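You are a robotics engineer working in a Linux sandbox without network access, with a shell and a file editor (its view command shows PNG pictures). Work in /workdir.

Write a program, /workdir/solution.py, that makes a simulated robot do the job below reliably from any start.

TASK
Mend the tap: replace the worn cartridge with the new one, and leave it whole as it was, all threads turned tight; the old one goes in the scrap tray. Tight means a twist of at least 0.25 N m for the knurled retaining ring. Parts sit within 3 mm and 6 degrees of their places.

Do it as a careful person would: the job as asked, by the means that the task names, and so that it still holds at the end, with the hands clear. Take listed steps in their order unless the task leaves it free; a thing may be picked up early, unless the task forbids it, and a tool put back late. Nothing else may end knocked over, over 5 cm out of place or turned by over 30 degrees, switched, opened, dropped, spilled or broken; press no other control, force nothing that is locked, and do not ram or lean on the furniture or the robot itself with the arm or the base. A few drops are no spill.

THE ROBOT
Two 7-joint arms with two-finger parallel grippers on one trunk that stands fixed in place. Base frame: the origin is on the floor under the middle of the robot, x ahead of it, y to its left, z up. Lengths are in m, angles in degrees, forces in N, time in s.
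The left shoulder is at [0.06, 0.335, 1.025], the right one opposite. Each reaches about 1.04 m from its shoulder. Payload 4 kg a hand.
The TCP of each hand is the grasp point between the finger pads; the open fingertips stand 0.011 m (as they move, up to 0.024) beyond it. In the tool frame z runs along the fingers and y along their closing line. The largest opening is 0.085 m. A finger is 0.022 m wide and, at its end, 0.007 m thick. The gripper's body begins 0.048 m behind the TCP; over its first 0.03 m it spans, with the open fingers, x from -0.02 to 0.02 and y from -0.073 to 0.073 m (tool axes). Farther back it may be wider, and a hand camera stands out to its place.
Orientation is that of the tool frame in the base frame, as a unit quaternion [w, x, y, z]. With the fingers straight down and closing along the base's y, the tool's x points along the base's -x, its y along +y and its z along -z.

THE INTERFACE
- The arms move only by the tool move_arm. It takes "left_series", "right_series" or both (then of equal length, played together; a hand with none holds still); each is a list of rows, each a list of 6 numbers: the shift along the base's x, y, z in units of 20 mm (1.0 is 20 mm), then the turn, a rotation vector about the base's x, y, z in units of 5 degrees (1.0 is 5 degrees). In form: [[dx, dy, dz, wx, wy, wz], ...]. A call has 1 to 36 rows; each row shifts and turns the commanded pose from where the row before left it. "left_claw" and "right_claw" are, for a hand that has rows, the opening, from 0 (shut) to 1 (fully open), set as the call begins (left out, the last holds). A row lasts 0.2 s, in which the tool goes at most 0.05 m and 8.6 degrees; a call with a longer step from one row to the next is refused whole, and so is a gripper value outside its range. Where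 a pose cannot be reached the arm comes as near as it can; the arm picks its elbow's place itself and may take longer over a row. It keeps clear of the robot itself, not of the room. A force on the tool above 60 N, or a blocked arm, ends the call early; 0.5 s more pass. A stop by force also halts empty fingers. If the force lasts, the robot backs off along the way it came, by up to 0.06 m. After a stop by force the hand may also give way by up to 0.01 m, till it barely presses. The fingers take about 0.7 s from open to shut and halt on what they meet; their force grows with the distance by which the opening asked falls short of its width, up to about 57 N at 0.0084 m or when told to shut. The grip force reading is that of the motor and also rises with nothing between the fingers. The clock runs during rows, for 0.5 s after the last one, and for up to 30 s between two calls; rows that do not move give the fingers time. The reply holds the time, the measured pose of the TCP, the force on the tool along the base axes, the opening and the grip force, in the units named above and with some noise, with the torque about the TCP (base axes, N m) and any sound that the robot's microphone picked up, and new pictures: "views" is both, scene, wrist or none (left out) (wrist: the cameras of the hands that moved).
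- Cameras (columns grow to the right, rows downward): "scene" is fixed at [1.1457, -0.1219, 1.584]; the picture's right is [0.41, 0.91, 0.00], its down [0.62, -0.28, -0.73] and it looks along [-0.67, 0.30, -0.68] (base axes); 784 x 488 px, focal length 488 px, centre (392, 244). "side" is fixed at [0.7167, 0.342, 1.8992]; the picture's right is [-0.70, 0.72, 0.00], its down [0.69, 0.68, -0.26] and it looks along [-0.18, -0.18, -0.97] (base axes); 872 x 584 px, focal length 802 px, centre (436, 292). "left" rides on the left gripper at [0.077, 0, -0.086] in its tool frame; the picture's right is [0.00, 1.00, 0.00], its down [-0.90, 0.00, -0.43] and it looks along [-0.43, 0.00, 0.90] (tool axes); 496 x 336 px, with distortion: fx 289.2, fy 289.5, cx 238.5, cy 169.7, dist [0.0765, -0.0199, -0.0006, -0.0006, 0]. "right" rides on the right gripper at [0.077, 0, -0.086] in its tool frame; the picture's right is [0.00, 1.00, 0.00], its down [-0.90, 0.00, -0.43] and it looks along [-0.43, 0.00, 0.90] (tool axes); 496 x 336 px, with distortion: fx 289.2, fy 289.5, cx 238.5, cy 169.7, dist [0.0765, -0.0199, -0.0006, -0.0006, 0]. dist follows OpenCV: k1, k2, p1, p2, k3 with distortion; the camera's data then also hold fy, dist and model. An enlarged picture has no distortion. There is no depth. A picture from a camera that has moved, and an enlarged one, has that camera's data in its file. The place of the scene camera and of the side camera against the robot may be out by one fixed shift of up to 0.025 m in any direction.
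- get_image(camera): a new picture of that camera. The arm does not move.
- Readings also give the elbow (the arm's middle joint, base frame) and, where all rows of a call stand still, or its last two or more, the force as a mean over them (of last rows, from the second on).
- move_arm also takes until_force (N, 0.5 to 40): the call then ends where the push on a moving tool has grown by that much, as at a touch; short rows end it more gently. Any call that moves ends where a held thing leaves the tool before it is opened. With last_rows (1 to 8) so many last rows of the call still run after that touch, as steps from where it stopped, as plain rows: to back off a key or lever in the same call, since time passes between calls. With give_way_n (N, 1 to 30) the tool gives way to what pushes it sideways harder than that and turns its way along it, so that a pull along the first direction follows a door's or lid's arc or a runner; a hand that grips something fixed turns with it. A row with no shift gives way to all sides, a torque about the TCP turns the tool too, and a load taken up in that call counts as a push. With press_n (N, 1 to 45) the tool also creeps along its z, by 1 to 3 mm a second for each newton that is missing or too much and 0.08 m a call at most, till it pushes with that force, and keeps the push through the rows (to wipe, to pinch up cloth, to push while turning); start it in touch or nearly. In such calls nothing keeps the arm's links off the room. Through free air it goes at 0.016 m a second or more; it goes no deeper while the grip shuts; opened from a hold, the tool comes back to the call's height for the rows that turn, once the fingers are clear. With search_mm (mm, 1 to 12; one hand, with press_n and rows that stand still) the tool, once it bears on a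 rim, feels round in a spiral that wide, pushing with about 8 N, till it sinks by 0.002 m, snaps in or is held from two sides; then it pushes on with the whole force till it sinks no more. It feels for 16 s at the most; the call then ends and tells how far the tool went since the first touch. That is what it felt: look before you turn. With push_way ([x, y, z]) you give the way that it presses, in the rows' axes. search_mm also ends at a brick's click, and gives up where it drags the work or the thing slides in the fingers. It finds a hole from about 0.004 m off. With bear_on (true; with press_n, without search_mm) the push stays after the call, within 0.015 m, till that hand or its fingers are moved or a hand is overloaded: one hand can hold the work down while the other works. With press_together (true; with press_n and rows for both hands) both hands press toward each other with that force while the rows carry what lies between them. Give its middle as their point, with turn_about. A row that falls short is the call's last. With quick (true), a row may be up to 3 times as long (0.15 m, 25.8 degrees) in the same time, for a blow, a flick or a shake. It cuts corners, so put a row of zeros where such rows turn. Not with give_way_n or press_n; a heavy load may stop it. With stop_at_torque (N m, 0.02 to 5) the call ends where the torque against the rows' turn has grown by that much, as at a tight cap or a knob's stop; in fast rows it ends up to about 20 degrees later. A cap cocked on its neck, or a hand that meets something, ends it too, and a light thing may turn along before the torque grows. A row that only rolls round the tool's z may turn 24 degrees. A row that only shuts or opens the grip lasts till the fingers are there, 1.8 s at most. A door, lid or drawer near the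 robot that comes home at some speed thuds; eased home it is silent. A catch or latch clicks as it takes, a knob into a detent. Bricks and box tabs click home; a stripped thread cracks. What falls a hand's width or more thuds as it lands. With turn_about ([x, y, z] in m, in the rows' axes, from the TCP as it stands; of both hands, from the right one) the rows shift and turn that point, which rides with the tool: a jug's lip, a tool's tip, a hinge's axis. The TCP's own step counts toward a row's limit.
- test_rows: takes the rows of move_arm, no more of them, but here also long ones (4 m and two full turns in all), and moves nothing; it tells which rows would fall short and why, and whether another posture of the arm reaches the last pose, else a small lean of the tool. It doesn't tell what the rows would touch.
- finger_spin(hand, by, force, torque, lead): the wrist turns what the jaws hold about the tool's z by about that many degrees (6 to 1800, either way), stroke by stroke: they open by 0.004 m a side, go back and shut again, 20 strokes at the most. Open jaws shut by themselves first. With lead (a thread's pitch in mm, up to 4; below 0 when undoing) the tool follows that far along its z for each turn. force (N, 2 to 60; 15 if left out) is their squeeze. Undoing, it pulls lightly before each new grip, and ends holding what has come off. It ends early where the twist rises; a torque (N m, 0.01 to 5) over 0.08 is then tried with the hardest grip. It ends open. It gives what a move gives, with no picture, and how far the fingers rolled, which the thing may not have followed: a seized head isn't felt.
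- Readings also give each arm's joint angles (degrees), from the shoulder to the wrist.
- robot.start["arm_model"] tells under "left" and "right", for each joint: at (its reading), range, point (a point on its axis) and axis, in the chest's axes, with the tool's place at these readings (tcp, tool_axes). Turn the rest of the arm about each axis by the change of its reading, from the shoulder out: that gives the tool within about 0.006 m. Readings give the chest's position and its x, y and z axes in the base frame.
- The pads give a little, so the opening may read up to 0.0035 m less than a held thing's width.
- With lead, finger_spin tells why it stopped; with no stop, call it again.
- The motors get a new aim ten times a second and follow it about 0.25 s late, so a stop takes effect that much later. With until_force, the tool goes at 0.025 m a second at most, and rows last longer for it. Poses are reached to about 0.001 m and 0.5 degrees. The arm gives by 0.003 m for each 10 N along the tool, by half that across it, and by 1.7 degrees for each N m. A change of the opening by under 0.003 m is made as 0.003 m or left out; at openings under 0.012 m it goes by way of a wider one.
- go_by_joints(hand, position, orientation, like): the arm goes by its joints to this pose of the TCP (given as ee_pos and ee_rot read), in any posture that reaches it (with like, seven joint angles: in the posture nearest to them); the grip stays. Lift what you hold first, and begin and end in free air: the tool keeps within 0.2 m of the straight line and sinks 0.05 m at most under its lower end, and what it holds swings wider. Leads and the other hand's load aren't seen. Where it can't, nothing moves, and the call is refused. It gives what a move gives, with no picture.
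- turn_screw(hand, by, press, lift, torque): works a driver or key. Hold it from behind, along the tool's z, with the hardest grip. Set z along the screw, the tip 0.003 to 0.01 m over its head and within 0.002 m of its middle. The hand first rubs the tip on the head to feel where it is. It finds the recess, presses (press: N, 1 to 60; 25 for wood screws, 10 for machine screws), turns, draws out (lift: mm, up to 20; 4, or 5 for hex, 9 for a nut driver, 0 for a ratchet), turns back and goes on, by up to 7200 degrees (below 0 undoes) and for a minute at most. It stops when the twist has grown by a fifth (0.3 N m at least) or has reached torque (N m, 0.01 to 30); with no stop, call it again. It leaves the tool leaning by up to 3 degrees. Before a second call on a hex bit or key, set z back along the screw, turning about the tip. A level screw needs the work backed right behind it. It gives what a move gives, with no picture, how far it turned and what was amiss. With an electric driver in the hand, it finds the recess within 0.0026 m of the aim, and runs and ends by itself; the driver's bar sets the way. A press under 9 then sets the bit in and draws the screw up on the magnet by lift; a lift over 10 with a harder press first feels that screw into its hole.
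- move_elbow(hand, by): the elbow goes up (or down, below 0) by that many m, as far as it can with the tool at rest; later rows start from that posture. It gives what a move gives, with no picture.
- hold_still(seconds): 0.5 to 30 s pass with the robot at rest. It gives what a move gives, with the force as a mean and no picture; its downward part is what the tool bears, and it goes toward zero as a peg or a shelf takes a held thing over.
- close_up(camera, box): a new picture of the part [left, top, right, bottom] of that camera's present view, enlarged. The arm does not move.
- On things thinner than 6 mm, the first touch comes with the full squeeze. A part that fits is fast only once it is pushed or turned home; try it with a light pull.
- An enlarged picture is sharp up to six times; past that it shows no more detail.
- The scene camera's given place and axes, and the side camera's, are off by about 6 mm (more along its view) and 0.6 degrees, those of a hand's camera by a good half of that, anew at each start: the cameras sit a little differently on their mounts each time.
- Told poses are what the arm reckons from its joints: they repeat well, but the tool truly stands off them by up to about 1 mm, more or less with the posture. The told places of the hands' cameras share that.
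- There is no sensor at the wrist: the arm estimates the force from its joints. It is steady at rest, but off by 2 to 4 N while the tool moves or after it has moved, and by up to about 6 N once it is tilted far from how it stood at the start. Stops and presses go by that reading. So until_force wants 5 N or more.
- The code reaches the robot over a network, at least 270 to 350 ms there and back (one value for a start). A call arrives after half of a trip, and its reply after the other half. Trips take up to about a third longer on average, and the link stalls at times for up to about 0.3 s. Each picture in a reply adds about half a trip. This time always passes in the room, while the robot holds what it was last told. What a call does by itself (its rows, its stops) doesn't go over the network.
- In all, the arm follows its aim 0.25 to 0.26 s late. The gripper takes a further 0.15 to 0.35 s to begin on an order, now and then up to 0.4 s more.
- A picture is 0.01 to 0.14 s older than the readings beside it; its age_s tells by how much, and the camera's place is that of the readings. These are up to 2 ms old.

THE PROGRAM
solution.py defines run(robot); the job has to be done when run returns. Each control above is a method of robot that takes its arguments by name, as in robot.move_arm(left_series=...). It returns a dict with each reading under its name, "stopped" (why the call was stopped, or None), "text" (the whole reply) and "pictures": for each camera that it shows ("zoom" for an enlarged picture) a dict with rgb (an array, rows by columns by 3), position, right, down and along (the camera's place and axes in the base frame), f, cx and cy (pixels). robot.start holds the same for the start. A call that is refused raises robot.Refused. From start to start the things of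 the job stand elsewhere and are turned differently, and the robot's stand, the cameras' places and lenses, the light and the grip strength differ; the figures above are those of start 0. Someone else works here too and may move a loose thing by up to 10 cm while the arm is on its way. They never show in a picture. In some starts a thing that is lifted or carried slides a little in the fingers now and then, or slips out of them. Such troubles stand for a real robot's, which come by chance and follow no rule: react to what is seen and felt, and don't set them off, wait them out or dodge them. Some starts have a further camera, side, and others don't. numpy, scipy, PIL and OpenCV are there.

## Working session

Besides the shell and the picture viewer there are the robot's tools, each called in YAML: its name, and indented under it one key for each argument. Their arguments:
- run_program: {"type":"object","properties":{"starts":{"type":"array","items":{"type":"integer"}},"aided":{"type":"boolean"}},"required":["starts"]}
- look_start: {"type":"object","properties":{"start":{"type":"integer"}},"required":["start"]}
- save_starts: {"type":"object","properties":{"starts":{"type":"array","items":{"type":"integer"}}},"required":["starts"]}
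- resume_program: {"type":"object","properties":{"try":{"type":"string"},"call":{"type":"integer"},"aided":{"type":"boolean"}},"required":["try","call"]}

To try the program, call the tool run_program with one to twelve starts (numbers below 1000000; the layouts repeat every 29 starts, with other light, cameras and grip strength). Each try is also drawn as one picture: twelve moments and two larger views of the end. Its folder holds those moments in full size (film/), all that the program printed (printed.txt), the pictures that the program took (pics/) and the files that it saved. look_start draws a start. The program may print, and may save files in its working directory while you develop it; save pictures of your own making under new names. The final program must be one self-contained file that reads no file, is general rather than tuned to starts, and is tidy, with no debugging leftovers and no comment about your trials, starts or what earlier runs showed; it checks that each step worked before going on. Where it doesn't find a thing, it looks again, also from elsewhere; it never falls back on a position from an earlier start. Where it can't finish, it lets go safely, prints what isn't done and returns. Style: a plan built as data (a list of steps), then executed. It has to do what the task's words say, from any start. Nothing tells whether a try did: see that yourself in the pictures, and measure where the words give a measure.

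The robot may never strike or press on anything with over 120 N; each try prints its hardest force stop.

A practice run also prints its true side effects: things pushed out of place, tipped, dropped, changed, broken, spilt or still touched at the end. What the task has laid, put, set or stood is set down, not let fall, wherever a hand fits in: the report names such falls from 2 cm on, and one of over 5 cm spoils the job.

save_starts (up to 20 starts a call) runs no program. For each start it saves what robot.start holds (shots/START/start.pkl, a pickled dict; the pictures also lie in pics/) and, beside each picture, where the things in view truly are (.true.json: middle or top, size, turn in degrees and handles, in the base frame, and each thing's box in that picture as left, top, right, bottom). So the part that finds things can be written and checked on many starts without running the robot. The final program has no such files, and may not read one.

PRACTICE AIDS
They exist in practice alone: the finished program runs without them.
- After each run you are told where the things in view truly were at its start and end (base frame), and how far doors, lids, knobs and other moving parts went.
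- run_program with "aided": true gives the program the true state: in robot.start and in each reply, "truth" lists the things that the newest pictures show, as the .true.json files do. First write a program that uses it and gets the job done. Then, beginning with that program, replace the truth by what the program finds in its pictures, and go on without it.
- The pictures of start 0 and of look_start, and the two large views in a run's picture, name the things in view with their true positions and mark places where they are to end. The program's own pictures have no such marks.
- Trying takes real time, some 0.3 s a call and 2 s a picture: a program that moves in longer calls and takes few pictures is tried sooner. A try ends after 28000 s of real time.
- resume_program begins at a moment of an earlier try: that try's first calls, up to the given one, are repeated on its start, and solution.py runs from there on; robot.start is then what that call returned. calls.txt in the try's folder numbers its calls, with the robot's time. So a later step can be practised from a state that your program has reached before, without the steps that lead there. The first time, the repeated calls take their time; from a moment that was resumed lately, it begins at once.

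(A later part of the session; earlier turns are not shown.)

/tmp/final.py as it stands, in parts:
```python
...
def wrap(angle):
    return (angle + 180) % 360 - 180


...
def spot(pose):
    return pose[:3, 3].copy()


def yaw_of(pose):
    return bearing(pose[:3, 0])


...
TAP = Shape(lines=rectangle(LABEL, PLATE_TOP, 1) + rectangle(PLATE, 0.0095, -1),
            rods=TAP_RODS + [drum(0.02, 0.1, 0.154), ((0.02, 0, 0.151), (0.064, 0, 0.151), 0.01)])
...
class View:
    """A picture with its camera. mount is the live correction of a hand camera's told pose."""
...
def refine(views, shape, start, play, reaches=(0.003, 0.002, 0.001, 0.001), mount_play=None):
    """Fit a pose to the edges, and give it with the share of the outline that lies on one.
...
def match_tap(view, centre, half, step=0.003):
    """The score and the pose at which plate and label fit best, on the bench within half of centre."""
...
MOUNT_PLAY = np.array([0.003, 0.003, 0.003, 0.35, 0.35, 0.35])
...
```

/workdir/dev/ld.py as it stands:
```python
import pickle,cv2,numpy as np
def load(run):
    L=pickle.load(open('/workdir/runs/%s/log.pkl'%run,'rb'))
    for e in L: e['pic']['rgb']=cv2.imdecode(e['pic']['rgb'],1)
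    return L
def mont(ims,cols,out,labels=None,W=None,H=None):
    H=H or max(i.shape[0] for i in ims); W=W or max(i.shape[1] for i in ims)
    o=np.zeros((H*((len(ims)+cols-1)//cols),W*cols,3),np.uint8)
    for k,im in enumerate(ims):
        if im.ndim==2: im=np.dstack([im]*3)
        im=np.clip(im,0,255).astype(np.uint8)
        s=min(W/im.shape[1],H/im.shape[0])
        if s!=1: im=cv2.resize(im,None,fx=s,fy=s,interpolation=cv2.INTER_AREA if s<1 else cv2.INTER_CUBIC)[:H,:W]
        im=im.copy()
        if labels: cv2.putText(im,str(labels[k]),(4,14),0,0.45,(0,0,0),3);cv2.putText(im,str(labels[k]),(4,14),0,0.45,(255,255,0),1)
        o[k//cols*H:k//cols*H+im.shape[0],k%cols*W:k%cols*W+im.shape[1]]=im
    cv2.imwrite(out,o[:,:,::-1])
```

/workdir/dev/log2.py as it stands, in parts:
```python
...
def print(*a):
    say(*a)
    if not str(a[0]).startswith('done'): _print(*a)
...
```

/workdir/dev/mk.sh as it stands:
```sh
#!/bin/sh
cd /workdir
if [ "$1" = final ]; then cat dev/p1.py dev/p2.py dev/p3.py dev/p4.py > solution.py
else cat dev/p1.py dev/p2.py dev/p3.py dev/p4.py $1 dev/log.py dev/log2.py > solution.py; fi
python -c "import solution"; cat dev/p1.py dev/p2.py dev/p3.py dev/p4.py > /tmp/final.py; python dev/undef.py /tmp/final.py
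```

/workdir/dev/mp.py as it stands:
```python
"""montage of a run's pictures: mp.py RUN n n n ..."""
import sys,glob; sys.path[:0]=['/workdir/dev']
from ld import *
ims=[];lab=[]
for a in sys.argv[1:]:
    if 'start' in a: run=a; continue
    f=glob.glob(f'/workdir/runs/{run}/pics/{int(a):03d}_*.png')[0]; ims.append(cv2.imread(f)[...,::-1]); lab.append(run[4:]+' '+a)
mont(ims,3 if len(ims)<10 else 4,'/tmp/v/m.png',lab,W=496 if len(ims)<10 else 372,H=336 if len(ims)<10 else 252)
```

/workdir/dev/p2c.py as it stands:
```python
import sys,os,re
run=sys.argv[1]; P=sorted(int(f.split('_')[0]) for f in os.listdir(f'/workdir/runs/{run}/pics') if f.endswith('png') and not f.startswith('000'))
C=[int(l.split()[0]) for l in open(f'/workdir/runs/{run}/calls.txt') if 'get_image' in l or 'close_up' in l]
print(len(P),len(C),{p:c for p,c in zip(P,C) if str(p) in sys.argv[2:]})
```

View /tmp/v/m.png

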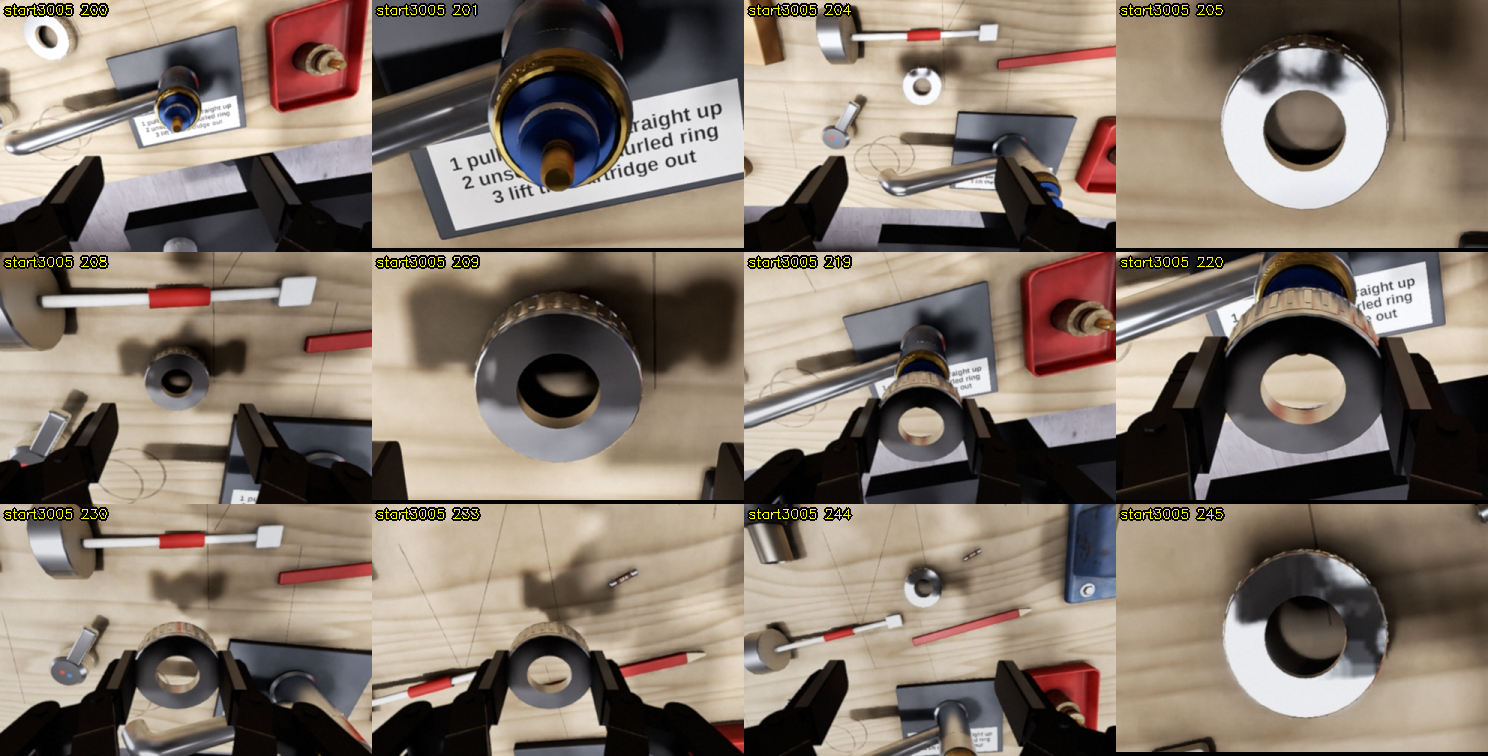

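```bash
cd /workdir; python3 dev/p2c.py 056_start3005 204 219 220 230 233 244 248 259; sed -n 168,200p runs/056_start3005/calls.txt; cat dev/log2.py
```

```text
174 174 {204: 170, 219: 184, 220: 185, 230: 194, 233: 197, 244: 207, 248: 211, 259: 221}
168 355.2 s close_up
169 357.6 s move_arm
170 357.9 s get_image
171 358.4 s close_up
172 360.3 s move_arm
173 362.3 s move_arm
174 362.6 s get_image
175 363.2 s close_up
176 364.6 s move_arm
177 367.8 s move_arm
178 369.8 s move_arm
179 371.8 s move_arm
180 373.8 s move_arm
181 376.2 s move_arm
182 378.2 s move_arm
183 379.4 s move_arm
184 379.8 s get_image
185 380.3 s close_up
186 381.9 s move_arm
187 388.0 s move_arm
188 389.6 s move_arm
189 407.0 s move_arm
190 409.2 s move_arm
191 410.4 s move_arm
192 412.4 s move_arm
193 414.8 s move_arm
194 415.1 s get_image
195 417.2 s move_arm
196 420.0 s move_arm
197 420.3 s get_image
198 422.0 s move_arm
199 424.6 s move_arm
200 427.6 s move_arm
_NM={'handle':'mixer handle','ring':'knurled retaining ring','worn cartridge':'worn cartridge','new cartridge':'new cartridge'}
_CEN={'handle':(0.021,0,0.017),'ring':(0,0,0.0098),'worn cartridge':(0,0,0.035),'new cartridge':(0,0,0.035)}
def _cmp(part,pose):
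    if pose is None: return 'None'
    t=_TRUE.get(_NM[part.name]); s='%s tilt %.1f'%(np.round(spot(pose),4).tolist(),tilt_of(pose))
    if t: s+=' err %s true tilt %d'%(np.round((carried(pose,[_CEN[part.name]])[0]-t['centre'])*1000,1).tolist(),t['tilt'])+(' yaw err %.1f'%wrap(yaw_of(pose)-t['yaw']-180) if part is HANDLE else '')
    return s
_print=print
def print(*a):
    say(*a)
    if not str(a[0]).startswith('done'): _print(*a)
def _wrap(o,n,f):
    g=getattr(o,n) if o else globals()[n]
    def w(*a,**k):
        r=g(*a,**k); f(r,*a,**k); return r
    setattr(o,n,w) if o else globals().__setitem__(n,w)
def _uv(j,p): return np.round(carried(inverse(j.tap),[p])[0],3).tolist()
def _state(job):
    return _pk.loads(_pk.dumps(dict(mount=job.arm.mount,tap=job.tap,tray=job.tray,poses={p.name:x for p,x in job.poses.items()},arm=job.arm.name,step=_TAG[0],sounds=job.arm.sounds,homes=job.homes,fallen=[p.name for p in job.fallen],blocked=job.blocked,old_rods=job.old_rods,pic=len(_LOG),call=job.robot.n,ground=dict(vars(job.ground),points=None,to_thing=None,to_brink=None,votes=job.ground.votes.astype('f2')))))
_M=[]; _C=[]; _SE=[]
_wrap(None,'merit',lambda r,*a:_M.append(round(float(r[0]),2)))
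def _ms():
    o=str(_M[-1:]); _M.clear(); return o
_wrap(Job,'find',lambda r,j,v,part,*a:say('pin ' if a[1:] else 'find',part.name,_ms(),_cmp(part,j.poses[part] if r else None),('over seat %.1f'%(1000*j.over_seat(part,j.poses[part])) if r and j.is_on_tap(j.poses[part]) else '')))
_wrap(None,'merit',lambda r,*a:_C.append((round(float(r[0]),2),int(tilt_of(r[1])),np.round(spot(r[1]),3).tolist())))
def _mo(name):
    g=getattr(Job,name)
    def w(j,part,*a):
        _C.clear(); t=_tm.time(); st=_state(j); r=g(j,part,*a); out=[]
        for c in sorted(_C,key=lambda c:-c[0]):
            if not any(abs(c[1]-o[1])<30 and norm(np.subtract(c[2],o[2]))<0.01 for o in out): out.append(c)
        say(name,part.name,'at',_uv(j,a[0])[:2] if a else '','%.2f'%r[0],'%.0fs'%(_tm.time()-t),_cmp(part,r[1]),[o[:2] for o in out[:3]])
        _SE.append(dict(st,kind=name,part=part.name,place=a[0] if a else None,changes=a[1].astype('f2') if a else None,result=r,truth=dict(_TRUE))); _pk.dump(_SE,open('searches.pkl','wb'))
        return r
    setattr(Job,name,w)
_mo('make_out'); _mo('make_out_on_tap')
_wrap(Ground,'changes',lambda r,g,*a:cv2.imwrite('my_changes_%d.png'%len(_LOG),np.dstack([r*255,r*255,np.maximum(r*255,(g.to_thing==0)*70)]).astype(np.uint8)))
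_wrap(None,'held_pose',lambda r,v,c,part,e:say('held',part.name,'q %.2f'%r[0],_cmp(part,r[1]),'vs expected',np.round((spot(r[1])-spot(e))@v.tool[:3,:3]*1000,1).tolist()))
_wrap(Job,'track_tap',lambda r,j,*a:say('tap',r,np.round(spot(j.on_tap(0.11)),4).tolist(),round(yaw_of(j.tap),1)))
_wrap(Job,'choose_grasp',lambda r,j,part,pose:pose is j.poses[part] and not j.is_on_tap(pose) and (say('choice',part.name,_uv(j,part.middle(pose)),'twist %.0f lean %d'%(wrap(r[0]-j.outward(pose)),r[1]),'crowd %.3f'%j.crowding(grasp_pose(part,pose,*r)[None],part,AXIAL)[0]) if r else say('choice',part.name,_uv(j,part.middle(pose)),'NONE')))
_wrap(Job,'shove',lambda r,j,part:say('SHOVED',part.name))
_NP=[0]
def _pl(r,j):
    m=j.held.middle(r)
    say('place',j.held.name,_uv(j,m),'tilt %.0f inland %.3f reach %.2f room %.3f crowd %.3f'%(tilt_of(r),j.ground.inland(m),norm((m-j.arm.linkage.shoulder)[:2]),j.ground.room(m),j.crowding(j.tool_for(r)[None],j.held,AXIAL+VERTICAL)[0]))
_wrap(Job,'choose_place',_pl)
_at=attempt; _OLD=[0]
def attempt(job,action,*d):
    _TAG[0]=action.__name__+(' '+d[0].name if d and isinstance(d[0],Part) else '')
    if job.ground is not None:
        _ST[job.robot.n]=_state(job); _pk.dump(_ST,open('states.pkl','wb'))
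        if _OLD[0]!=len(job.old_views):
            _OLD[0]=len(job.old_views); _pk.dump([(v.picture,v.tool) for v in job.old_views],open('old.pkl','wb'))
    say('STEP',_TAG[0],'after call',job.robot.n); r=_at(job,action,*d)
    if action.__name__=='measure_tap':
        t=_TRUE.get('knurled retaining ring'); say('mount',np.round(job.arm.mount*[1e3,1e3,1e3,1,1,1],2).tolist(),'tap',np.round(spot(job.on_tap(0.112)),4).tolist(),'tilt %.2f'%tilt_of(job.tap),t and t['centre'])
    return r
_ST={}
def _rt(r,j,a,b,lean):
    _NP[0]+=1; say('route',_NP[0],np.round(r,3).tolist(),'lean %.0f'%lean)
    b=j.ground.to_thing>0
    im=np.dstack([b*120+(j.ground.to_brink>0)*100,np.clip(j.ground.to_thing*2500,0,255),b*120]).astype(np.uint8); px=lambda p:tuple(int(x) for x in ((p-j.ground.points[0,0])/j.ground.STEP)[1::-1])
    cv2.circle(im,px(r[2]),12,(0,0,255)); cv2.polylines(im,[np.array([px(p) for p in r])],False,(0,0,255))
    for p in r: cv2.putText(im,'%d'%round(p[2]*1000),px(p),0,0.35,(255,255,255))
    cv2.imwrite('my_ground_%d.png'%_NP[0],im)
_wrap(Job,'route',_rt)
_wrap(Job,'tray_cover',lambda r,j,v:say('tray cover %.3f'%r,np.round(spot(j.tray),3).tolist()))
```

```bash
cd /workdir; grep -n "^RING\|^HANDLE\|^NEW\|^WORN\|^class Part" -A6 dev/p2.py | head -120; grep -n "def held_pose" -A32 dev/p2.py
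```

```text
73:class Part:
74-    """A part of the tap. Heights on the tap are those of the part's foot over the bench."""
75-    name: str
76-    shape: Shape
77-    width: float  # between the fingers
78-    tips: float  # how high over its foot the fingertips take it when it stands
79-    seat: float  # on the tap, when home
--
115:HANDLE = Part("handle", Shape(HUB_TOP + HUB_SIDE, rods=LEVER[2:], bars=[
116-                  drum(0.0201, 0, 0.0299), *LEVER[:2], ((0.058, -0.005, 0.03), (0.058, 0.005, 0.03), 0.003)]),
117-              width=0.0392, tips=0.004, seat=0.124, proud=0.004, free=0.159, waist=0.008, floor=0.014)
118-HUB = replace(HANDLE, shape=Shape(HUB_TOP[:2] + HUB_SIDE, [drum(0.0201, 0, 0.0299)]))
119:RING = Part("ring", Shape([(0.0251, 0.0195, 0), (0.0127, 0.0195, 0), (0.0254, 0, 0), (0.0228, 0, 0)],
120-                          [drum(0.0253, 0, 0.018)]),
121-            width=0.0495, tips=0.0025, seat=0.102, proud=0.007, free=0.159, waist=0.013, floor=0.0025)
122:WORN = Part("worn cartridge", Shape([(0.0175, z, 0) for z in (0.003, 0.007, 0.035)]
123-                                    + [(0.0121, z, 0) for z in (0.043, 0.048, 0.0522)] + [(0.0034, 0.0705, 0)],
124-                                    [drum(0.0175, 0, 0.035), drum(0.0121, 0.035, 0.0522), drum(0.0046, 0.053, 0.069)]),
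125-            width=0.024, tips=0.040, seat=0.078, proud=0.004, free=0.130, waist=0.049, floor=0.0025)
126:NEW = replace(WORN, name="new cartridge")
127-PITCH, BORE_TOP = 0.0015, 0.112
128-
129-# The tap's x axis is its spout; it stands on a dark plate that bears a white label.
130-PLATE, LABEL, PLATE_TOP = (-0.0855, 0.0855, -0.0553, 0.0855), (-0.0757, 0.0757, 0.0321, 0.0809), 0.012
131-TAP_RODS = [drum(0.026, 0, 0.122), ((0.02, 0, 0.075), (0.178, 0, 0.111), 0.014),
132-            ((0.175, 0, 0.111), (0.178, 0, 0.086), 0.012)]
444:def held_pose(view, close, part, expected):
445-    """The score and the pose of a held part, which may have slid down and swung between the pads."""
446-    pad = view.tool @ frame((fingertips(part.width) - 0.007) * UP)
447-    slides = grid(span(0.005, 0.001), [0], span(0.007, 0.001) + 0.004, [0], [0], [0])
448-    guesses = [best_of([view], part.shape, nudged(pad, slides + [0, 0, 0, 0, swing, 0]) @ inverse(pad) @ expected)
449-               for swing in span(21, 3)]
450-    fits = [merit([close], part.shape, start, [0.001, 0.001, 0.001, 1.5, 1.5, 1.5], (0.0015, 0.001, 0.0005))
451-            for start in [expected] + ranked(guesses, 3)]
452-    score, pose = max(fits, key=lambda fit: fit[0] - 3 * norm(spot(fit[1]) - spot(expected)))
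453-    return score, pose @ upright(0 * UP, yaw_of(inverse(pose) @ expected) / 2)  # the pads tell its turn as well
```

```bash
cd /workdir; cat > solution.py <<'E'
def run(robot):
    s = robot.start
    print("\n".join(l for l in s["text"].splitlines() if not l.startswith(("chest",)) and "joint" not in l and "elbow" not in l))
    for cam in "left", "scene":
        r = robot.get_image(camera=cam)
    for t in r.get("truth", []):
        if any(k in t["name"] for k in ("ring", "new", "tap")):
            print({k: v for k, v in t.items() if k in ("name", "centre", "tilt", "yaw")})
E
```

```text
(no output)
```

resume_program:
  try: "056_start3005"
  call: 186
  aided: true

```text
start 3005: the program ran to its end; ended at 383 s after 2 calls; force stops 0; side effects: mixer tap ring is still touched; picture: runs/058_start3005/film.png
truly, at the start (base frame, m): new cartridge middle [0.471, -0.06, 0.885], turned -63.0 degrees; knurled retaining ring middle [0.545, 0.22, 0.962], turned -90.0 degrees; mixer handle middle [0.545, 0.241, 0.991], turned -90.0 degrees; mixer tap scrap top [0.54, 0.049, 0.854], turned 1.0 degrees; scrap tray middle [0.54, 0.049, 0.864], turned 1.0 degrees; mixer tap middle [0.53, 0.271, 0.912], turned -90.0 degrees
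truly, at the end (base frame, m): new cartridge middle [0.546, 0.22, 0.963], turned 48.0 degrees; knurled retaining ring middle [0.545, 0.22, 1.017], turned -58.0 degrees; mixer handle middle [0.58, 0.469, 0.867], turned 149.0 degrees; worn cartridge middle [0.542, 0.051, 0.89], turned -107.0 degrees; mixer tap scrap top [0.54, 0.049, 0.854], turned 1.0 degrees; mixer tap middle [0.53, 0.271, 0.912], turned -90.0 degrees; flat pencil middle [0.681, 0.171, 0.853], turned -82.0 degrees; scrap tray middle [0.54, 0.049, 0.864], turned 1.0 degrees; 13 amp plug fuse middle [0.78, 0.16, 0.853], turned -70.0 degrees; spotlight with spliced lead middle [0.701, 0.369, 0.88], turned -86.0 degrees; handles drawer middle [0.65, 0.263, 0.723], slid to 0.0 (shut 0.0, open 0.359); appliance tester switch middle [0.936, 0.14, 0.902], turned to -0.0 degrees (shut 0.0, open 24.0); vice jaw middle [0.77, -0.121, 0.931], slid to 0.03 (shut 0.0, open 0.06); appliance test button middle [0.94, 0.085, 0.905], slid to -0.0 (shut 0.0, open 0.004); abrasives drawer middle [0.65, 0.263, 0.61], slid to 0.0 (shut 0.0, open 0.359)
truly, parts that move: handles drawer slides from 0 (shut) to 359 (open) mm: 0 at the start, 0 to 0 on the way, 0 at the end; vice jaw slides from 0 (shut) to 60 (open) mm: 30 at the start, 30 to 30 on the way, 30 at the end; vice handle turns from 0 (shut) to 3600 (open) degrees: 1800 at the start, 1800 to 1800 on the way, 1800 at the end; abrasives drawer slides from 0 (shut) to 359 (open) mm: 0 at the start, 0 to 0 on the way, 0 at the end; appliance tester switch turns from 0 (shut) to 24 (open) degrees: -0 at the start, -0 to -0 on the way, -0 at the end; appliance test button slides from 0 (shut) to 4 (open) mm: -0 at the start, -0 to -0 on the way, -0 at the end
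clock: 381.9
left_ee_pos: [0.5459, 0.2199, 1.0335]
left_ee_rot: [0.003, 0.994, -0.111, 0.003]
left_ft_force: [2.6, 0.1, -0.5]
left_wrist_torque: [-0.09, 0.49, -0.03]
left_width: 0.0492
left_grip_force: 33.6
right_ee_pos: [0.2997, -0.5001, 1.2405]
right_ee_rot: [0.156, -0.453, 0.874, 0.079]
right_ft_force: [-0.4, -1.4, -0.2]
right_wrist_torque: [0.15, -0.3, 0.2]
right_width: 0.0852
right_grip_force: 0.1
{'name': 'new cartridge', 'centre': [0.546, 0.22, 0.963], 'yaw': 48.0, 'tilt': 0}
{'name': 'knurled retaining ring', 'centre': [0.545, 0.22, 1.017], 'yaw': -58.0, 'tilt': 1}
{'name': 'mixer tap scrap', 'yaw': 1.0}
{'name': 'mixer tap', 'centre': [0.53, 0.271, 0.912], 'yaw': -90.0, 'tilt': 0}
```

resume_program:
  try: "056_start3005"
  call: 188
  aided: true

```text
start 3005: the program ran to its end; ended at 391 s after 2 calls; force stops 0; side effects: mixer tap ring is still touched; picture: runs/059_start3005/film.png
truly, at the start (base frame, m): new cartridge middle [0.471, -0.06, 0.885], turned -63.0 degrees; knurled retaining ring middle [0.545, 0.22, 0.962], turned -90.0 degrees; mixer handle middle [0.545, 0.241, 0.991], turned -90.0 degrees; mixer tap scrap top [0.54, 0.049, 0.854], turned 1.0 degrees; scrap tray middle [0.54, 0.049, 0.864], turned 1.0 degrees; mixer tap middle [0.53, 0.271, 0.912], turned -90.0 degrees
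truly, at the end (base frame, m): new cartridge middle [0.546, 0.22, 0.963], turned 48.0 degrees; knurled retaining ring middle [0.545, 0.22, 0.966], turned -58.0 degrees; mixer handle middle [0.58, 0.469, 0.867], turned 149.0 degrees; worn cartridge middle [0.542, 0.051, 0.89], turned -107.0 degrees; mixer tap scrap top [0.54, 0.049, 0.854], turned 1.0 degrees; mixer tap middle [0.53, 0.271, 0.912], turned -90.0 degrees; flat pencil middle [0.681, 0.171, 0.853], turned -82.0 degrees; scrap tray middle [0.54, 0.049, 0.864], turned 1.0 degrees; 13 amp plug fuse middle [0.78, 0.16, 0.853], turned -70.0 degrees; handles drawer middle [0.65, 0.263, 0.723], slid to 0.0 (shut 0.0, open 0.359); spotlight with spliced lead middle [0.701, 0.369, 0.88], turned -86.0 degrees; abrasives drawer middle [0.65, 0.263, 0.61], slid to 0.0 (shut 0.0, open 0.359); appliance tester switch middle [0.936, 0.14, 0.902], turned to -0.0 degrees (shut 0.0, open 24.0); vice jaw middle [0.77, -0.121, 0.931], slid to 0.03 (shut 0.0, open 0.06); appliance test button middle [0.94, 0.085, 0.905], slid to -0.0 (shut 0.0, open 0.004); heat gun middle [0.899, 0.452, 0.879], turned 180.0 degrees
truly, parts that move: handles drawer slides from 0 (shut) to 359 (open) mm: 0 at the start, 0 to 0 on the way, 0 at the end; appliance tester switch turns from 0 (shut) to 24 (open) degrees: -0 at the start, -0 to -0 on the way, -0 at the end; vice jaw slides from 0 (shut) to 60 (open) mm: 30 at the start, 30 to 30 on the way, 30 at the end; appliance test button slides from 0 (shut) to 4 (open) mm: -0 at the start, -0 to -0 on the way, -0 at the end; abrasives drawer slides from 0 (shut) to 359 (open) mm: 0 at the start, 0 to 0 on the way, 0 at the end
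clock: 390.0
left_ee_pos: [0.5463, 0.2196, 0.9822]
left_ee_rot: [0.003, 0.994, -0.111, 0.003]
left_ft_force: [0.5, -0.3, 1.8]
left_wrist_torque: [0.06, 0.02, 0.03]
left_width: 0.0492
left_grip_force: 33.6
right_ee_pos: [0.2997, -0.5001, 1.2405]
right_ee_rot: [0.156, -0.453, 0.874, 0.079]
right_ft_force: [-0.3, -1.2, -0.3]
right_wrist_torque: [0.16, -0.29, 0.18]
right_width: 0.0852
right_grip_force: 0.1
stopped in row 4 (left hand): the force on the tool changed by as much as was asked; the commanded pose now lies on the row's line, as far along as the tool got
{'name': 'new cartridge', 'centre': [0.546, 0.22, 0.963], 'yaw': 48.0, 'tilt': 0}
{'name': 'knurled retaining ring', 'centre': [0.545, 0.22, 0.966], 'yaw': -58.0, 'tilt': 0}
{'name': 'mixer tap scrap', 'yaw': 1.0}
{'name': 'mixer tap', 'centre': [0.53, 0.271, 0.912], 'yaw': -90.0, 'tilt': 0}
```

resume_program:
  try: "056_start3005"
  call: 189
  aided: true

```text
start 3005: the program ran to its end; ended at 408 s after 2 calls; force stops 0; side effects: mixer tap ring is still touched; picture: runs/060_start3005/film.png
truly, at the start (base frame, m): new cartridge middle [0.471, -0.06, 0.885], turned -63.0 degrees; knurled retaining ring middle [0.545, 0.22, 0.962], turned -90.0 degrees; mixer handle middle [0.545, 0.241, 0.991], turned -90.0 degrees; mixer tap scrap top [0.54, 0.049, 0.854], turned 1.0 degrees; scrap tray middle [0.54, 0.049, 0.864], turned 1.0 degrees; mixer tap middle [0.53, 0.271, 0.912], turned -90.0 degrees
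truly, at the end (base frame, m): new cartridge middle [0.546, 0.22, 0.963], turned 48.0 degrees; knurled retaining ring middle [0.545, 0.22, 0.966], turned -59.0 degrees; mixer handle middle [0.58, 0.469, 0.867], turned 149.0 degrees; worn cartridge middle [0.542, 0.051, 0.89], turned -107.0 degrees; mixer tap scrap top [0.54, 0.049, 0.854], turned 1.0 degrees; mixer tap middle [0.53, 0.271, 0.912], turned -90.0 degrees; flat pencil middle [0.681, 0.171, 0.853], turned -82.0 degrees; scrap tray middle [0.54, 0.049, 0.864], turned 1.0 degrees; 13 amp plug fuse middle [0.78, 0.16, 0.853], turned -70.0 degrees; handles drawer middle [0.65, 0.263, 0.723], slid to 0.0 (shut 0.0, open 0.359); spotlight with spliced lead middle [0.701, 0.369, 0.88], turned -86.0 degrees; abrasives drawer middle [0.65, 0.263, 0.61], slid to 0.0 (shut 0.0, open 0.359); appliance tester switch middle [0.936, 0.14, 0.902], turned to -0.0 degrees (shut 0.0, open 24.0); vice jaw middle [0.77, -0.121, 0.931], slid to 0.03 (shut 0.0, open 0.06); appliance test button middle [0.94, 0.085, 0.905], slid to -0.0 (shut 0.0, open 0.004); heat gun middle [0.899, 0.452, 0.879], turned 180.0 degrees
truly, parts that move: handles drawer slides from 0 (shut) to 359 (open) mm: 0 at the start, 0 to 0 on the way, 0 at the end; appliance tester switch turns from 0 (shut) to 24 (open) degrees: -0 at the start, -0 to -0 on the way, -0 at the end; vice jaw slides from 0 (shut) to 60 (open) mm: 30 at the start, 30 to 30 on the way, 30 at the end; appliance test button slides from 0 (shut) to 4 (open) mm: -0 at the start, -0 to -0 on the way, -0 at the end; abrasives drawer slides from 0 (shut) to 359 (open) mm: 0 at the start, 0 to 0 on the way, 0 at the end
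clock: 407.4
left_ee_pos: [0.546, 0.2196, 0.9816]
left_ee_rot: [0.005, 0.993, -0.12, 0.011]
left_ft_force: [13.6, 4.2, 7.1]
left_mean force: [1.02, 0.38, 8.71]
left_wrist_torque: [-0.15, 0.13, -0.1]
left_width: 0.0492
left_grip_force: 33.0
right_ee_pos: [0.3, -0.4997, 1.2404]
right_ee_rot: [0.156, -0.454, 0.874, 0.079]
right_ft_force: [-0.9, -1.4, -0.5]
right_mean force: [-0.62, -1.25, -0.18]
right_wrist_torque: [0.17, -0.38, 0.18]
right_width: 0.0852
right_grip_force: 0.0
the left tool went since the first touch: [-0.0003, 0.0001, -0.0005]
{'name': 'new cartridge', 'centre': [0.546, 0.22, 0.963], 'yaw': 48.0, 'tilt': 0}
{'name': 'knurled retaining ring', 'centre': [0.545, 0.22, 0.966], 'yaw': -59.0, 'tilt': 0}
{'name': 'mixer tap scrap', 'yaw': 1.0}
{'name': 'mixer tap', 'centre': [0.53, 0.271, 0.912], 'yaw': -90.0, 'tilt': 0}
```

```bash
cd /workdir; sh dev/mk.sh final >/dev/null; cmp solution.py dev/old/final_056.py && echo same
```

```text
same
```

```bash
cd /workdir; python3 dev/mp.py 056_start3005 352 357 367 372 468 474 483 492 496 506 515 519; python3 dev/p2c.py 056_start3005 352 357 367 468 474 483 492 496 506 515 519 527 538 542 552 561; awk '$1>=296 && $1<=312' runs/056_start3005/calls.txt
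```

```text
174 174 {352: 308, 357: 313, 367: 323, 468: 418, 474: 423, 483: 432, 492: 441, 496: 445, 506: 454, 515: 463, 519: 467, 527: 475, 538: 485, 542: 489, 552: 499, 561: 508}
296 686.0 s move_arm
297 687.2 s move_arm
298 688.4 s move_arm
299 689.7 s move_arm
300 691.7 s move_arm
301 694.2 s move_arm
302 696.3 s move_arm
303 697.7 s move_arm
304 700.3 s move_arm
305 700.6 s get_image
306 701.1 s close_up
307 704.1 s move_arm
308 704.4 s get_image
309 705.0 s close_up
310 707.9 s move_arm
311 709.9 s move_arm
312 711.1 s move_arm
```

View /tmp/v/m.png

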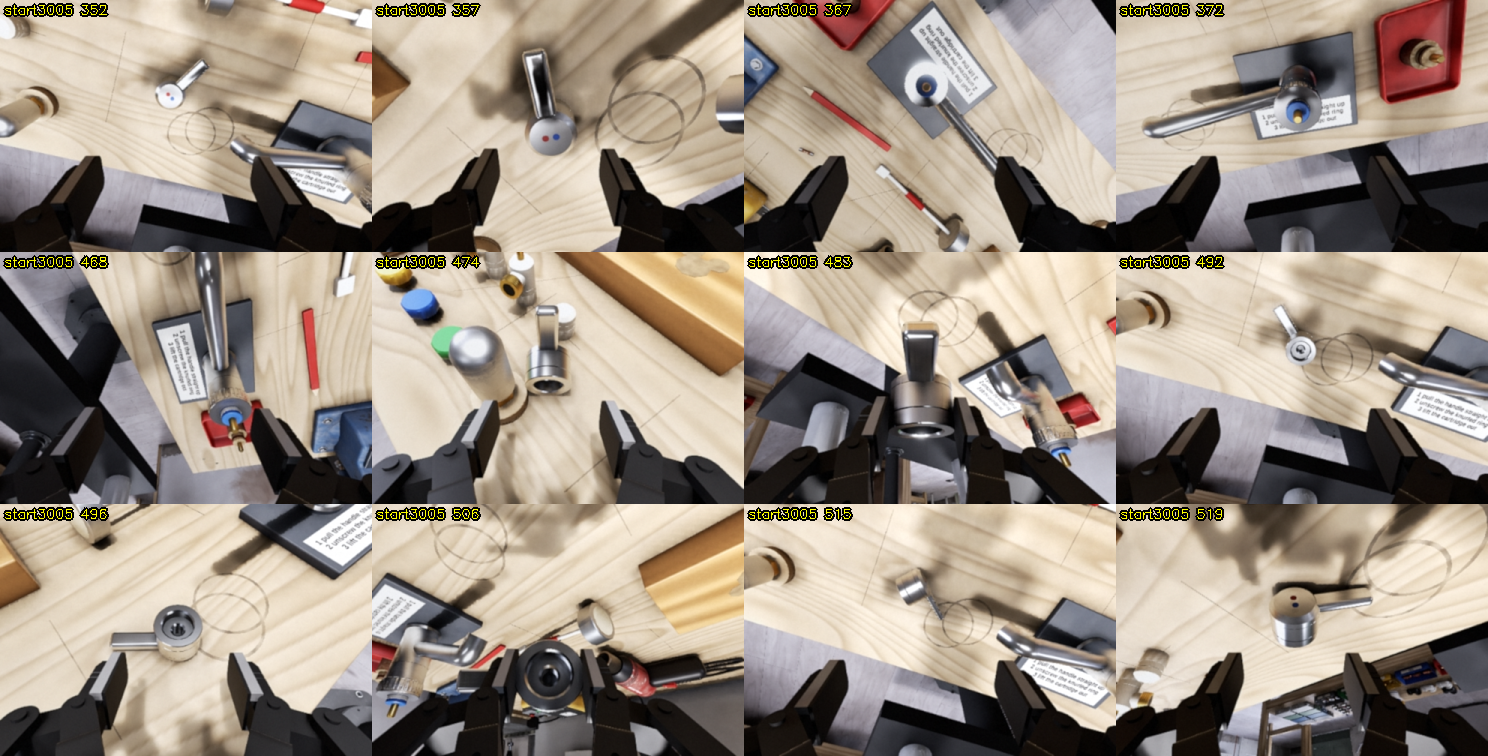

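```bash
cd /workdir; cat dev/off.py | head -50; cat dev/ld.py; grep -n "class View" -A45 dev/p1.py dev/p2.py | head -90
```

```text
"""offline replay of logged searches"""
import sys,pickle,time,importlib.util,os; sys.path[:0]=['/workdir/dev']
from ld import *
os.makedirs("/tmp/f%d"%os.getpid()); os.system("cd /workdir; cat dev/p1.py dev/p2.py dev/p3.py dev/p4.py > /tmp/f%d/final.py"%os.getpid())
sys.path.insert(0,"/tmp/f%d"%os.getpid()); import final as F; from final import *
PARTS={p.name:p for p in (HANDLE,RING,WORN,NEW)}
NM={'handle':'mixer handle','ring':'knurled retaining ring','worn cartridge':'worn cartridge','new cartridge':'new cartridge'}
CEN={'handle':(0.021,0,0.017),'ring':(0,0,0.0098),'worn cartridge':(0,0,0.035),'new cartridge':(0,0,0.035)}
class Rob:
    Refused=Exception
    def __init__(s,n): s.start=pickle.load(open('/workdir/shots/0/start.pkl','rb'))
def rawlog(run): return pickle.load(open('/workdir/runs/%s/log.pkl'%run,'rb'))
def view_of(e,mount,arm):
    r=e['reply']; p=dict(e['pic']); p['rgb']=cv2.imdecode(p['rgb'],1)
    return View(p,mount,frame(r[arm+'_ee_pos'],Rotation.from_quat(np.roll(r[arm+'_ee_rot'],-1)).as_matrix()),r[arm+'_width'])
def job_of(s,L):
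    rob=Rob(0); rob.start=dict(rob.start,**{k:v for k,v in L[0]['reply'].items()})
    j=Job(rob); j.arm=[a for a in j.arms if a.name==s['arm']][0]; j.arm.mount[:]=s['mount']
    j.tap,j.tray=s['tap'],s['tray']; j.poses={PARTS[n]:x for n,x in s['poses'].items()}; j.homes=dict(s['homes'])
    g=j.ground=Ground.__new__(Ground); vars(g).update(s['ground']); j.bench=g.centre[2]
    side=span(g.HALF,g.STEP); g.points=(g.centre+grid(side,side,[0])).reshape(len(side),len(side),3)
    g.votes=g.votes.astype('f8'); g.vote(0); j.fallen={PARTS[n] for n in s['fallen']}; j.old_rods=s['old_rods']
    def close_looks(*a):
        V=[view_of(L[s['pic']+i],j.arm.mount,s['arm']) for i in range(6)]; j.V=V
        return V[::2],V[1::2]
    j.close_looks=close_looks
    return j
def err(part,pose,truth):
    t=truth.get(NM[part.name]); return np.round((carried(pose,[CEN[part.name]])[0]-t['centre'])*1000,0).tolist(),t['tilt']
def draw(view,shape,pose,col=(0,255,0),im=None):
    im=view.rgb.astype(np.uint8).copy() if im is None else im
    pts=seen_outline(view,shape,pose)[0]
    for p in view.project(carried(pose,pts)): cv2.circle(im,(int(round(p[0])),int(round(p[1]))),1,col,-1)
    return im
def replay(run,k,L=None,S=None):
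    L=L or rawlog(run); S=S or pickle.load(open(f'/workdir/runs/{run}/searches.pkl','rb')); s=S[k]; j=job_of(s,L); part=PARTS[s['part']]
    C=[]; t=time.time()
    sc,pose=j.make_out(part,s['place'],s['changes'].astype('f4')) if s['kind']=='make_out' else j.make_out_on_tap(part)
    print(run,k,s['kind'][9:],part.name,'%.2f (was %.2f) tilt %.0f'%(sc,s['result'][0],tilt_of(pose)),*err(part,pose,s['truth']),'%.0fs'%(time.time()-t),C,flush=True)
    return j,part,pose,sc
if __name__=='__main__':
    ims=[];lab=[]
    for a in sys.argv[1:]:
        run,ks=a.split(':'); L=rawlog(run); S=pickle.load(open(f'/workdir/runs/{run}/searches.pkl','rb'))
        for k in (range(len(S)) if ks=='' else map(int,ks.split(','))):
            j,part,pose,sc=replay(run,k,L,S)
            ims+=[draw(v,j.shape_of(part,pose),pose) for v in j.V[1::2]]; lab+=['%s %d %.2f'%(run,k,sc),'','']
    mont(ims,3 if len(ims)<13 else 6,'/tmp/v/m.png',lab,W=496 if len(ims)<13 else 320,H=336 if len(ims)<13 else 217)
import pickle,cv2,numpy as np
def load(run):
    L=pickle.load(open('/workdir/runs/%s/log.pkl'%run,'rb'))
    for e in L: e['pic']['rgb']=cv2.imdecode(e['pic']['rgb'],1)
    return L
def mont(ims,cols,out,labels=None,W=None,H=None):
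    H=H or max(i.shape[0] for i in ims); W=W or max(i.shape[1] for i in ims)
    o=np.zeros((H*((len(ims)+cols-1)//cols),W*cols,3),np.uint8)
    for k,im in enumerate(ims):
        if im.ndim==2: im=np.dstack([im]*3)
        im=np.clip(im,0,255).astype(np.uint8)
        s=min(W/im.shape[1],H/im.shape[0])
        if s!=1: im=cv2.resize(im,None,fx=s,fy=s,interpolation=cv2.INTER_AREA if s<1 else cv2.INTER_CUBIC)[:H,:W]
        im=im.copy()
        if labels: cv2.putText(im,str(labels[k]),(4,14),0,0.45,(0,0,0),3);cv2.putText(im,str(labels[k]),(4,14),0,0.45,(255,255,0),1)
        o[k//cols*H:k//cols*H+im.shape[0],k%cols*W:k%cols*W+im.shape[1]]=im
    cv2.imwrite(out,o[:,:,::-1])
dev/p2.py:149:class View:
dev/p2.py-150-    """A picture with its camera. mount is the live correction of a hand camera's told pose."""
dev/p2.py-151-
dev/p2.py-152-    def __init__(self, picture, mount=np.zeros(6), tool=None, opening=0.0):
dev/p2.py-153-        self.picture, self.mount, self.tool = picture, mount, tool
dev/p2.py-154-        self.rgb = picture["rgb"].astype(np.float32)
dev/p2.py-155-        self.told = frame(picture["position"], np.column_stack([picture[k] for k in ("right", "down", "along")]))
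dev/p2.py-156-        self.smooth = cv2.GaussianBlur(np.sqrt(self.rgb + 4) * 16, (0, 0), 0.8)
dev/p2.py-157-        self.clear = np.pad(np.ones(np.subtract(self.rgb.shape[:2], 2), np.float32), 1)
dev/p2.py-158-        if tool is not None:
dev/p2.py-159-            for side, block in itertools.product((-1, 1), finger_blocks(opening)):
dev/p2.py-160-                self.blank(carried(tool, grid(*block) * [1, side, 1]))
dev/p2.py-161-
dev/p2.py-162-    def blank(self, corners):
dev/p2.py-163-        """Leave out what lies behind a thing with these corners."""
dev/p2.py-164-        cv2.fillConvexPoly(self.clear, cv2.convexHull(self.project(corners).round().astype(np.int32)), 0)
dev/p2.py-165-
dev/p2.py-166-    @property
dev/p2.py-167-    def pose(self):
dev/p2.py-168-        return nudged(self.told, self.mount)
dev/p2.py-169-
dev/p2.py-170-    def shows(self, points):
dev/p2.py-171-        return sample(self.clear, self.project(np.atleast_2d(points))) > 0.99
dev/p2.py-172-
dev/p2.py-173-    @functools.cached_property
dev/p2.py-174-    def grain(self):
dev/p2.py-175-        """The direction of the edge at each pixel, as a vector of twice its angle, short where it is faint."""
dev/p2.py-176-        soft = cv2.GaussianBlur(self.smooth, (0, 0), 0.7)
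dev/p2.py-177-        across, down = (cv2.Sobel(soft, cv2.CV_32F, *order) / 8 for order in ((1, 0), (0, 1)))
dev/p2.py-178-        xx, yy, xy = (across * across).mean(2), (down * down).mean(2), (across * down).mean(2)
dev/p2.py-179-        return np.dstack([xx - yy, 2 * xy]) * (self.clear / (xx + yy + 12))[..., None]
dev/p2.py-180-
dev/p2.py-181-    @functools.cached_property
dev/p2.py-182-    def streaks(self):
dev/p2.py-183-        """A layer for each direction: how clearly an edge runs that way within about a millimetre of each pixel."""
dev/p2.py-184-        reach, layers = max(1, round(self.picture["f"] / 300)), []
dev/p2.py-185-        for way in heading(np.arange(WAYS) * 360 / WAYS):
dev/p2.py-186-            layer = np.maximum(self.grain @ way[:2], 0) ** 2 / (norm(self.grain, axis=2) + 1e-6)
dev/p2.py-187-            layer = cv2.dilate(cv2.GaussianBlur(np.float32(layer), (0, 0), 0.8), disc(2 * reach + 1))
dev/p2.py-188-            layers.append(cv2.GaussianBlur(layer, (0, 0), reach / 2))
dev/p2.py-189-        return (layers - np.mean(layers, 0) / 2) * self.clear
dev/p2.py-190-
dev/p2.py-191-    def project(self, points):
dev/p2.py-192-        pose, lens = self.pose, self.picture
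dev/p2.py-193-        x, y, depth = np.moveaxis((points - pose[:3, 3]) @ pose[:3, :3], -1, 0)
dev/p2.py-194-        x, y = x / np.maximum(depth, 0.005), y / np.maximum(depth, 0.005)
```

```bash
cd /workdir; cat > /tmp/t1.py <<'E'
import sys,json,glob,os; sys.path[:0]=['/workdir/dev']
from off import *
run='056_start3005'
def V(n,m):
    f=glob.glob(f'/workdir/runs/{run}/pics/{n:03d}_left.png')[0]; p=json.load(open(f[:-4]+'.json')); p['rgb']=cv2.imread(f)[...,::-1].copy()
    for k in('position','right','down','along'): p[k]=np.array(p[k])
    return View(p,m)
m=np.zeros(6); views=[V(n,m) for n in (12,15,18,20,23)]
tap=match_tap(views[2],np.array([0.545,0.22,0.85]),0.05)[1]
play=np.array([0.005,0.005,0.005,0,0,2])
tap,_=refine(views,TAP,tap,play,(0.016,0.012,0.009,0.006,0.004,0.002),MOUNT_PLAY); print(spot(tap),yaw_of(tap),m)
for n in (200,219,244,259,263,293,304,313,316,331,348,367,372,468,483,492,496,506,515,527,538,552,561,564,584):
    v=V(n,m); g=match_tap(v,spot(tap),0.02)[1]
    p,s=refine([v],TAP,g,np.array([0.003,0.003,0,0,0,2]),(0.005,0.003,0.001,0.001))
    print(n,np.round((spot(p)-spot(tap))*1000,1),round(wrap(yaw_of(p)-yaw_of(tap)),1),round(s,2))
E
python3 /tmp/t1.py
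```

```text
[0.5459503  0.21905551 0.84861687] 89.75805494431935 [ 0.00163927  0.00359857 -0.00504549  0.07958897 -0.43849894 -0.01829514]
200 [ 0.5 -0.   0. ] -0.2 0.95
219 [0.4 0.1 0. ] -0.1 0.89
244 [-3.2 -2.4  0. ] -3.4 0.59
259 [-6.3 -3.3  0. ] -3.1 1.0
263 [-6.3 -2.9  0. ] -3.2 0.93
293 [ 20.2 -17.9   0. ] -150.6 0.1
304 [-5.9 -2.7  0. ] -3.2 0.79
313 [-6.1 -2.8  0. ] -3.1 0.94
316 [-6.1 -2.7  0. ] -3.1 0.94
331 [-6.  -3.1  0. ] -3.1 0.95
348 [-6.  -3.2  0. ] -3.2 0.95
367 [-6.2 -3.3  0. ] -3.1 0.99
372 [-6.2 -3.   0. ] -3.2 0.95
468 [-6.6 -3.7  0. ] -3.1 0.88
483 [-7.   5.1  0. ] -3.1 0.74
492 [-7.2  1.   0. ] -3.1 0.84
496 [-6.2  6.1  0. ] -3.1 0.68
506 [-6.4  7.6  0. ] -3.0 0.74
515 [-7.1  1.5  0. ] -3.3 0.6
527 [-6.8  2.1  0. ] -3.1 0.8
538 [-6.6  1.1  0. ] -3.5 0.54
552 [-6. -3.  0.] -3.1 0.91
561 [-6.  -2.9  0. ] -3.2 0.94
564 [-6.  -2.8  0. ] -3.2 0.94
584 [-6.  -3.1  0. ] -3.2 0.94
```

```bash
cd /workdir; cat > solution.py <<'E'
def run(robot):
    for k in range(12):
        r = robot.move_arm(left_series=[[0, 0, 0.25, 0, 0, 0], [0] * 6])
        t = {t["name"]: (t.get("centre"), t.get("tilt")) for t in robot.get_image(camera="left").get("truth", [])} if k in (1, 3, 11) else {}
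        print(r["left_ee_pos"], r["left_ft_force"], r["left_width"], r["stopped"], [l for l in r["text"].splitlines() if "heard" in l], t.get("mixer tap"), t.get("knurled retaining ring"))
E
```

```text
(no output)
```

resume_program:
  try: "056_start3005"
  call: 189
  aided: true

```text
start 3005: the program ran to its end; ended at 424 s after 15 calls; force stops 0; side effects: mixer tap ring is still touched; picture: runs/061_start3005/film.png
truly, at the start (base frame, m): new cartridge middle [0.471, -0.06, 0.885], turned -63.0 degrees; knurled retaining ring middle [0.545, 0.22, 0.962], turned -90.0 degrees; mixer handle middle [0.545, 0.241, 0.991], turned -90.0 degrees; mixer tap scrap top [0.54, 0.049, 0.854], turned 1.0 degrees; scrap tray middle [0.54, 0.049, 0.864], turned 1.0 degrees; mixer tap middle [0.53, 0.271, 0.912], turned -90.0 degrees
truly, at the end (base frame, m): new cartridge middle [0.541, 0.217, 0.963], turned 47.0 degrees; knurled retaining ring middle [0.538, 0.216, 1.021], turned -59.0 degrees; mixer handle middle [0.58, 0.469, 0.867], turned 149.0 degrees; worn cartridge middle [0.542, 0.051, 0.89], turned -107.0 degrees; mixer tap scrap top [0.54, 0.049, 0.854], turned 1.0 degrees; mixer tap middle [0.528, 0.269, 0.912], turned -92.0 degrees; flat pencil middle [0.681, 0.171, 0.853], turned -82.0 degrees; scrap tray middle [0.54, 0.049, 0.864], turned 1.0 degrees; 13 amp plug fuse middle [0.78, 0.16, 0.853], turned -70.0 degrees; spotlight with spliced lead middle [0.701, 0.369, 0.88], turned -86.0 degrees; handles drawer middle [0.65, 0.263, 0.723], slid to 0.0 (shut 0.0, open 0.359); vice jaw middle [0.77, -0.121, 0.931], slid to 0.03 (shut 0.0, open 0.06); appliance tester switch middle [0.936, 0.14, 0.902], turned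 to -0.0 degrees (shut 0.0, open 24.0); appliance test button middle [0.94, 0.085, 0.905], slid to -0.0 (shut 0.0, open 0.004); abrasives drawer middle [0.65, 0.263, 0.61], slid to 0.0 (shut 0.0, open 0.359)
truly, parts that move: handles drawer slides from 0 (shut) to 359 (open) mm: 0 at the start, 0 to 0 on the way, 0 at the end; appliance tester switch turns from 0 (shut) to 24 (open) degrees: -0 at the start, -0 to -0 on the way, -0 at the end; vice jaw slides from 0 (shut) to 60 (open) mm: 30 at the start, 30 to 30 on the way, 30 at the end; appliance test button slides from 0 (shut) to 4 (open) mm: -0 at the start, -0 to -0 on the way, -0 at the end; abrasives drawer slides from 0 (shut) to 359 (open) mm: 0 at the start, 0 to 0 on the way, 0 at the end
[0.5459, 0.2196, 0.9817] [15.4, 3.5, -0.6] 0.0492 None [] None None
[0.5415, 0.2171, 0.9861] [6.4, 3.3, -3.2] 0.0492 None [] ([0.528, 0.269, 0.912], 0) ([0.541, 0.217, 0.971], 0)
[0.5401, 0.2168, 0.9908] [3.9, 2.3, -1.7] 0.0492 None [] None None
[0.5384, 0.2152, 0.9966] [0.3, 0.7, -0.8] 0.0492 None [] ([0.528, 0.269, 0.912], 0) ([0.538, 0.216, 0.981], 1)
[0.539, 0.2162, 1.0016] [0.4, 0.4, -2.5] 0.0492 None [] None None
[0.5391, 0.2159, 1.0066] [0.1, 0.5, -1.3] 0.0492 None [] None None
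[0.5387, 0.2159, 1.0121] [0.8, 0.3, -1.6] 0.0492 None [] None None
[0.539, 0.2159, 1.0169] [1.6, 0.9, -1.4] 0.0492 None [] None None
[0.5386, 0.2157, 1.0219] [2.0, 0.2, -1.7] 0.0492 None [] None None
[0.5388, 0.2155, 1.0265] [1.4, 1.5, -1.4] 0.0492 None [] None None
[0.5385, 0.2158, 1.0317] [0.6, 1.7, -0.1] 0.0492 None [] None None
[0.5386, 0.2157, 1.0367] [0.0, 0.1, -0.1] 0.0492 None [] ([0.528, 0.269, 0.912], 0) ([0.538, 0.216, 1.021], 1)
```

```bash
cd /workdir; sh dev/mk.sh final >/dev/null; cmp solution.py dev/old/final_056.py && echo same
```

```text
same
```

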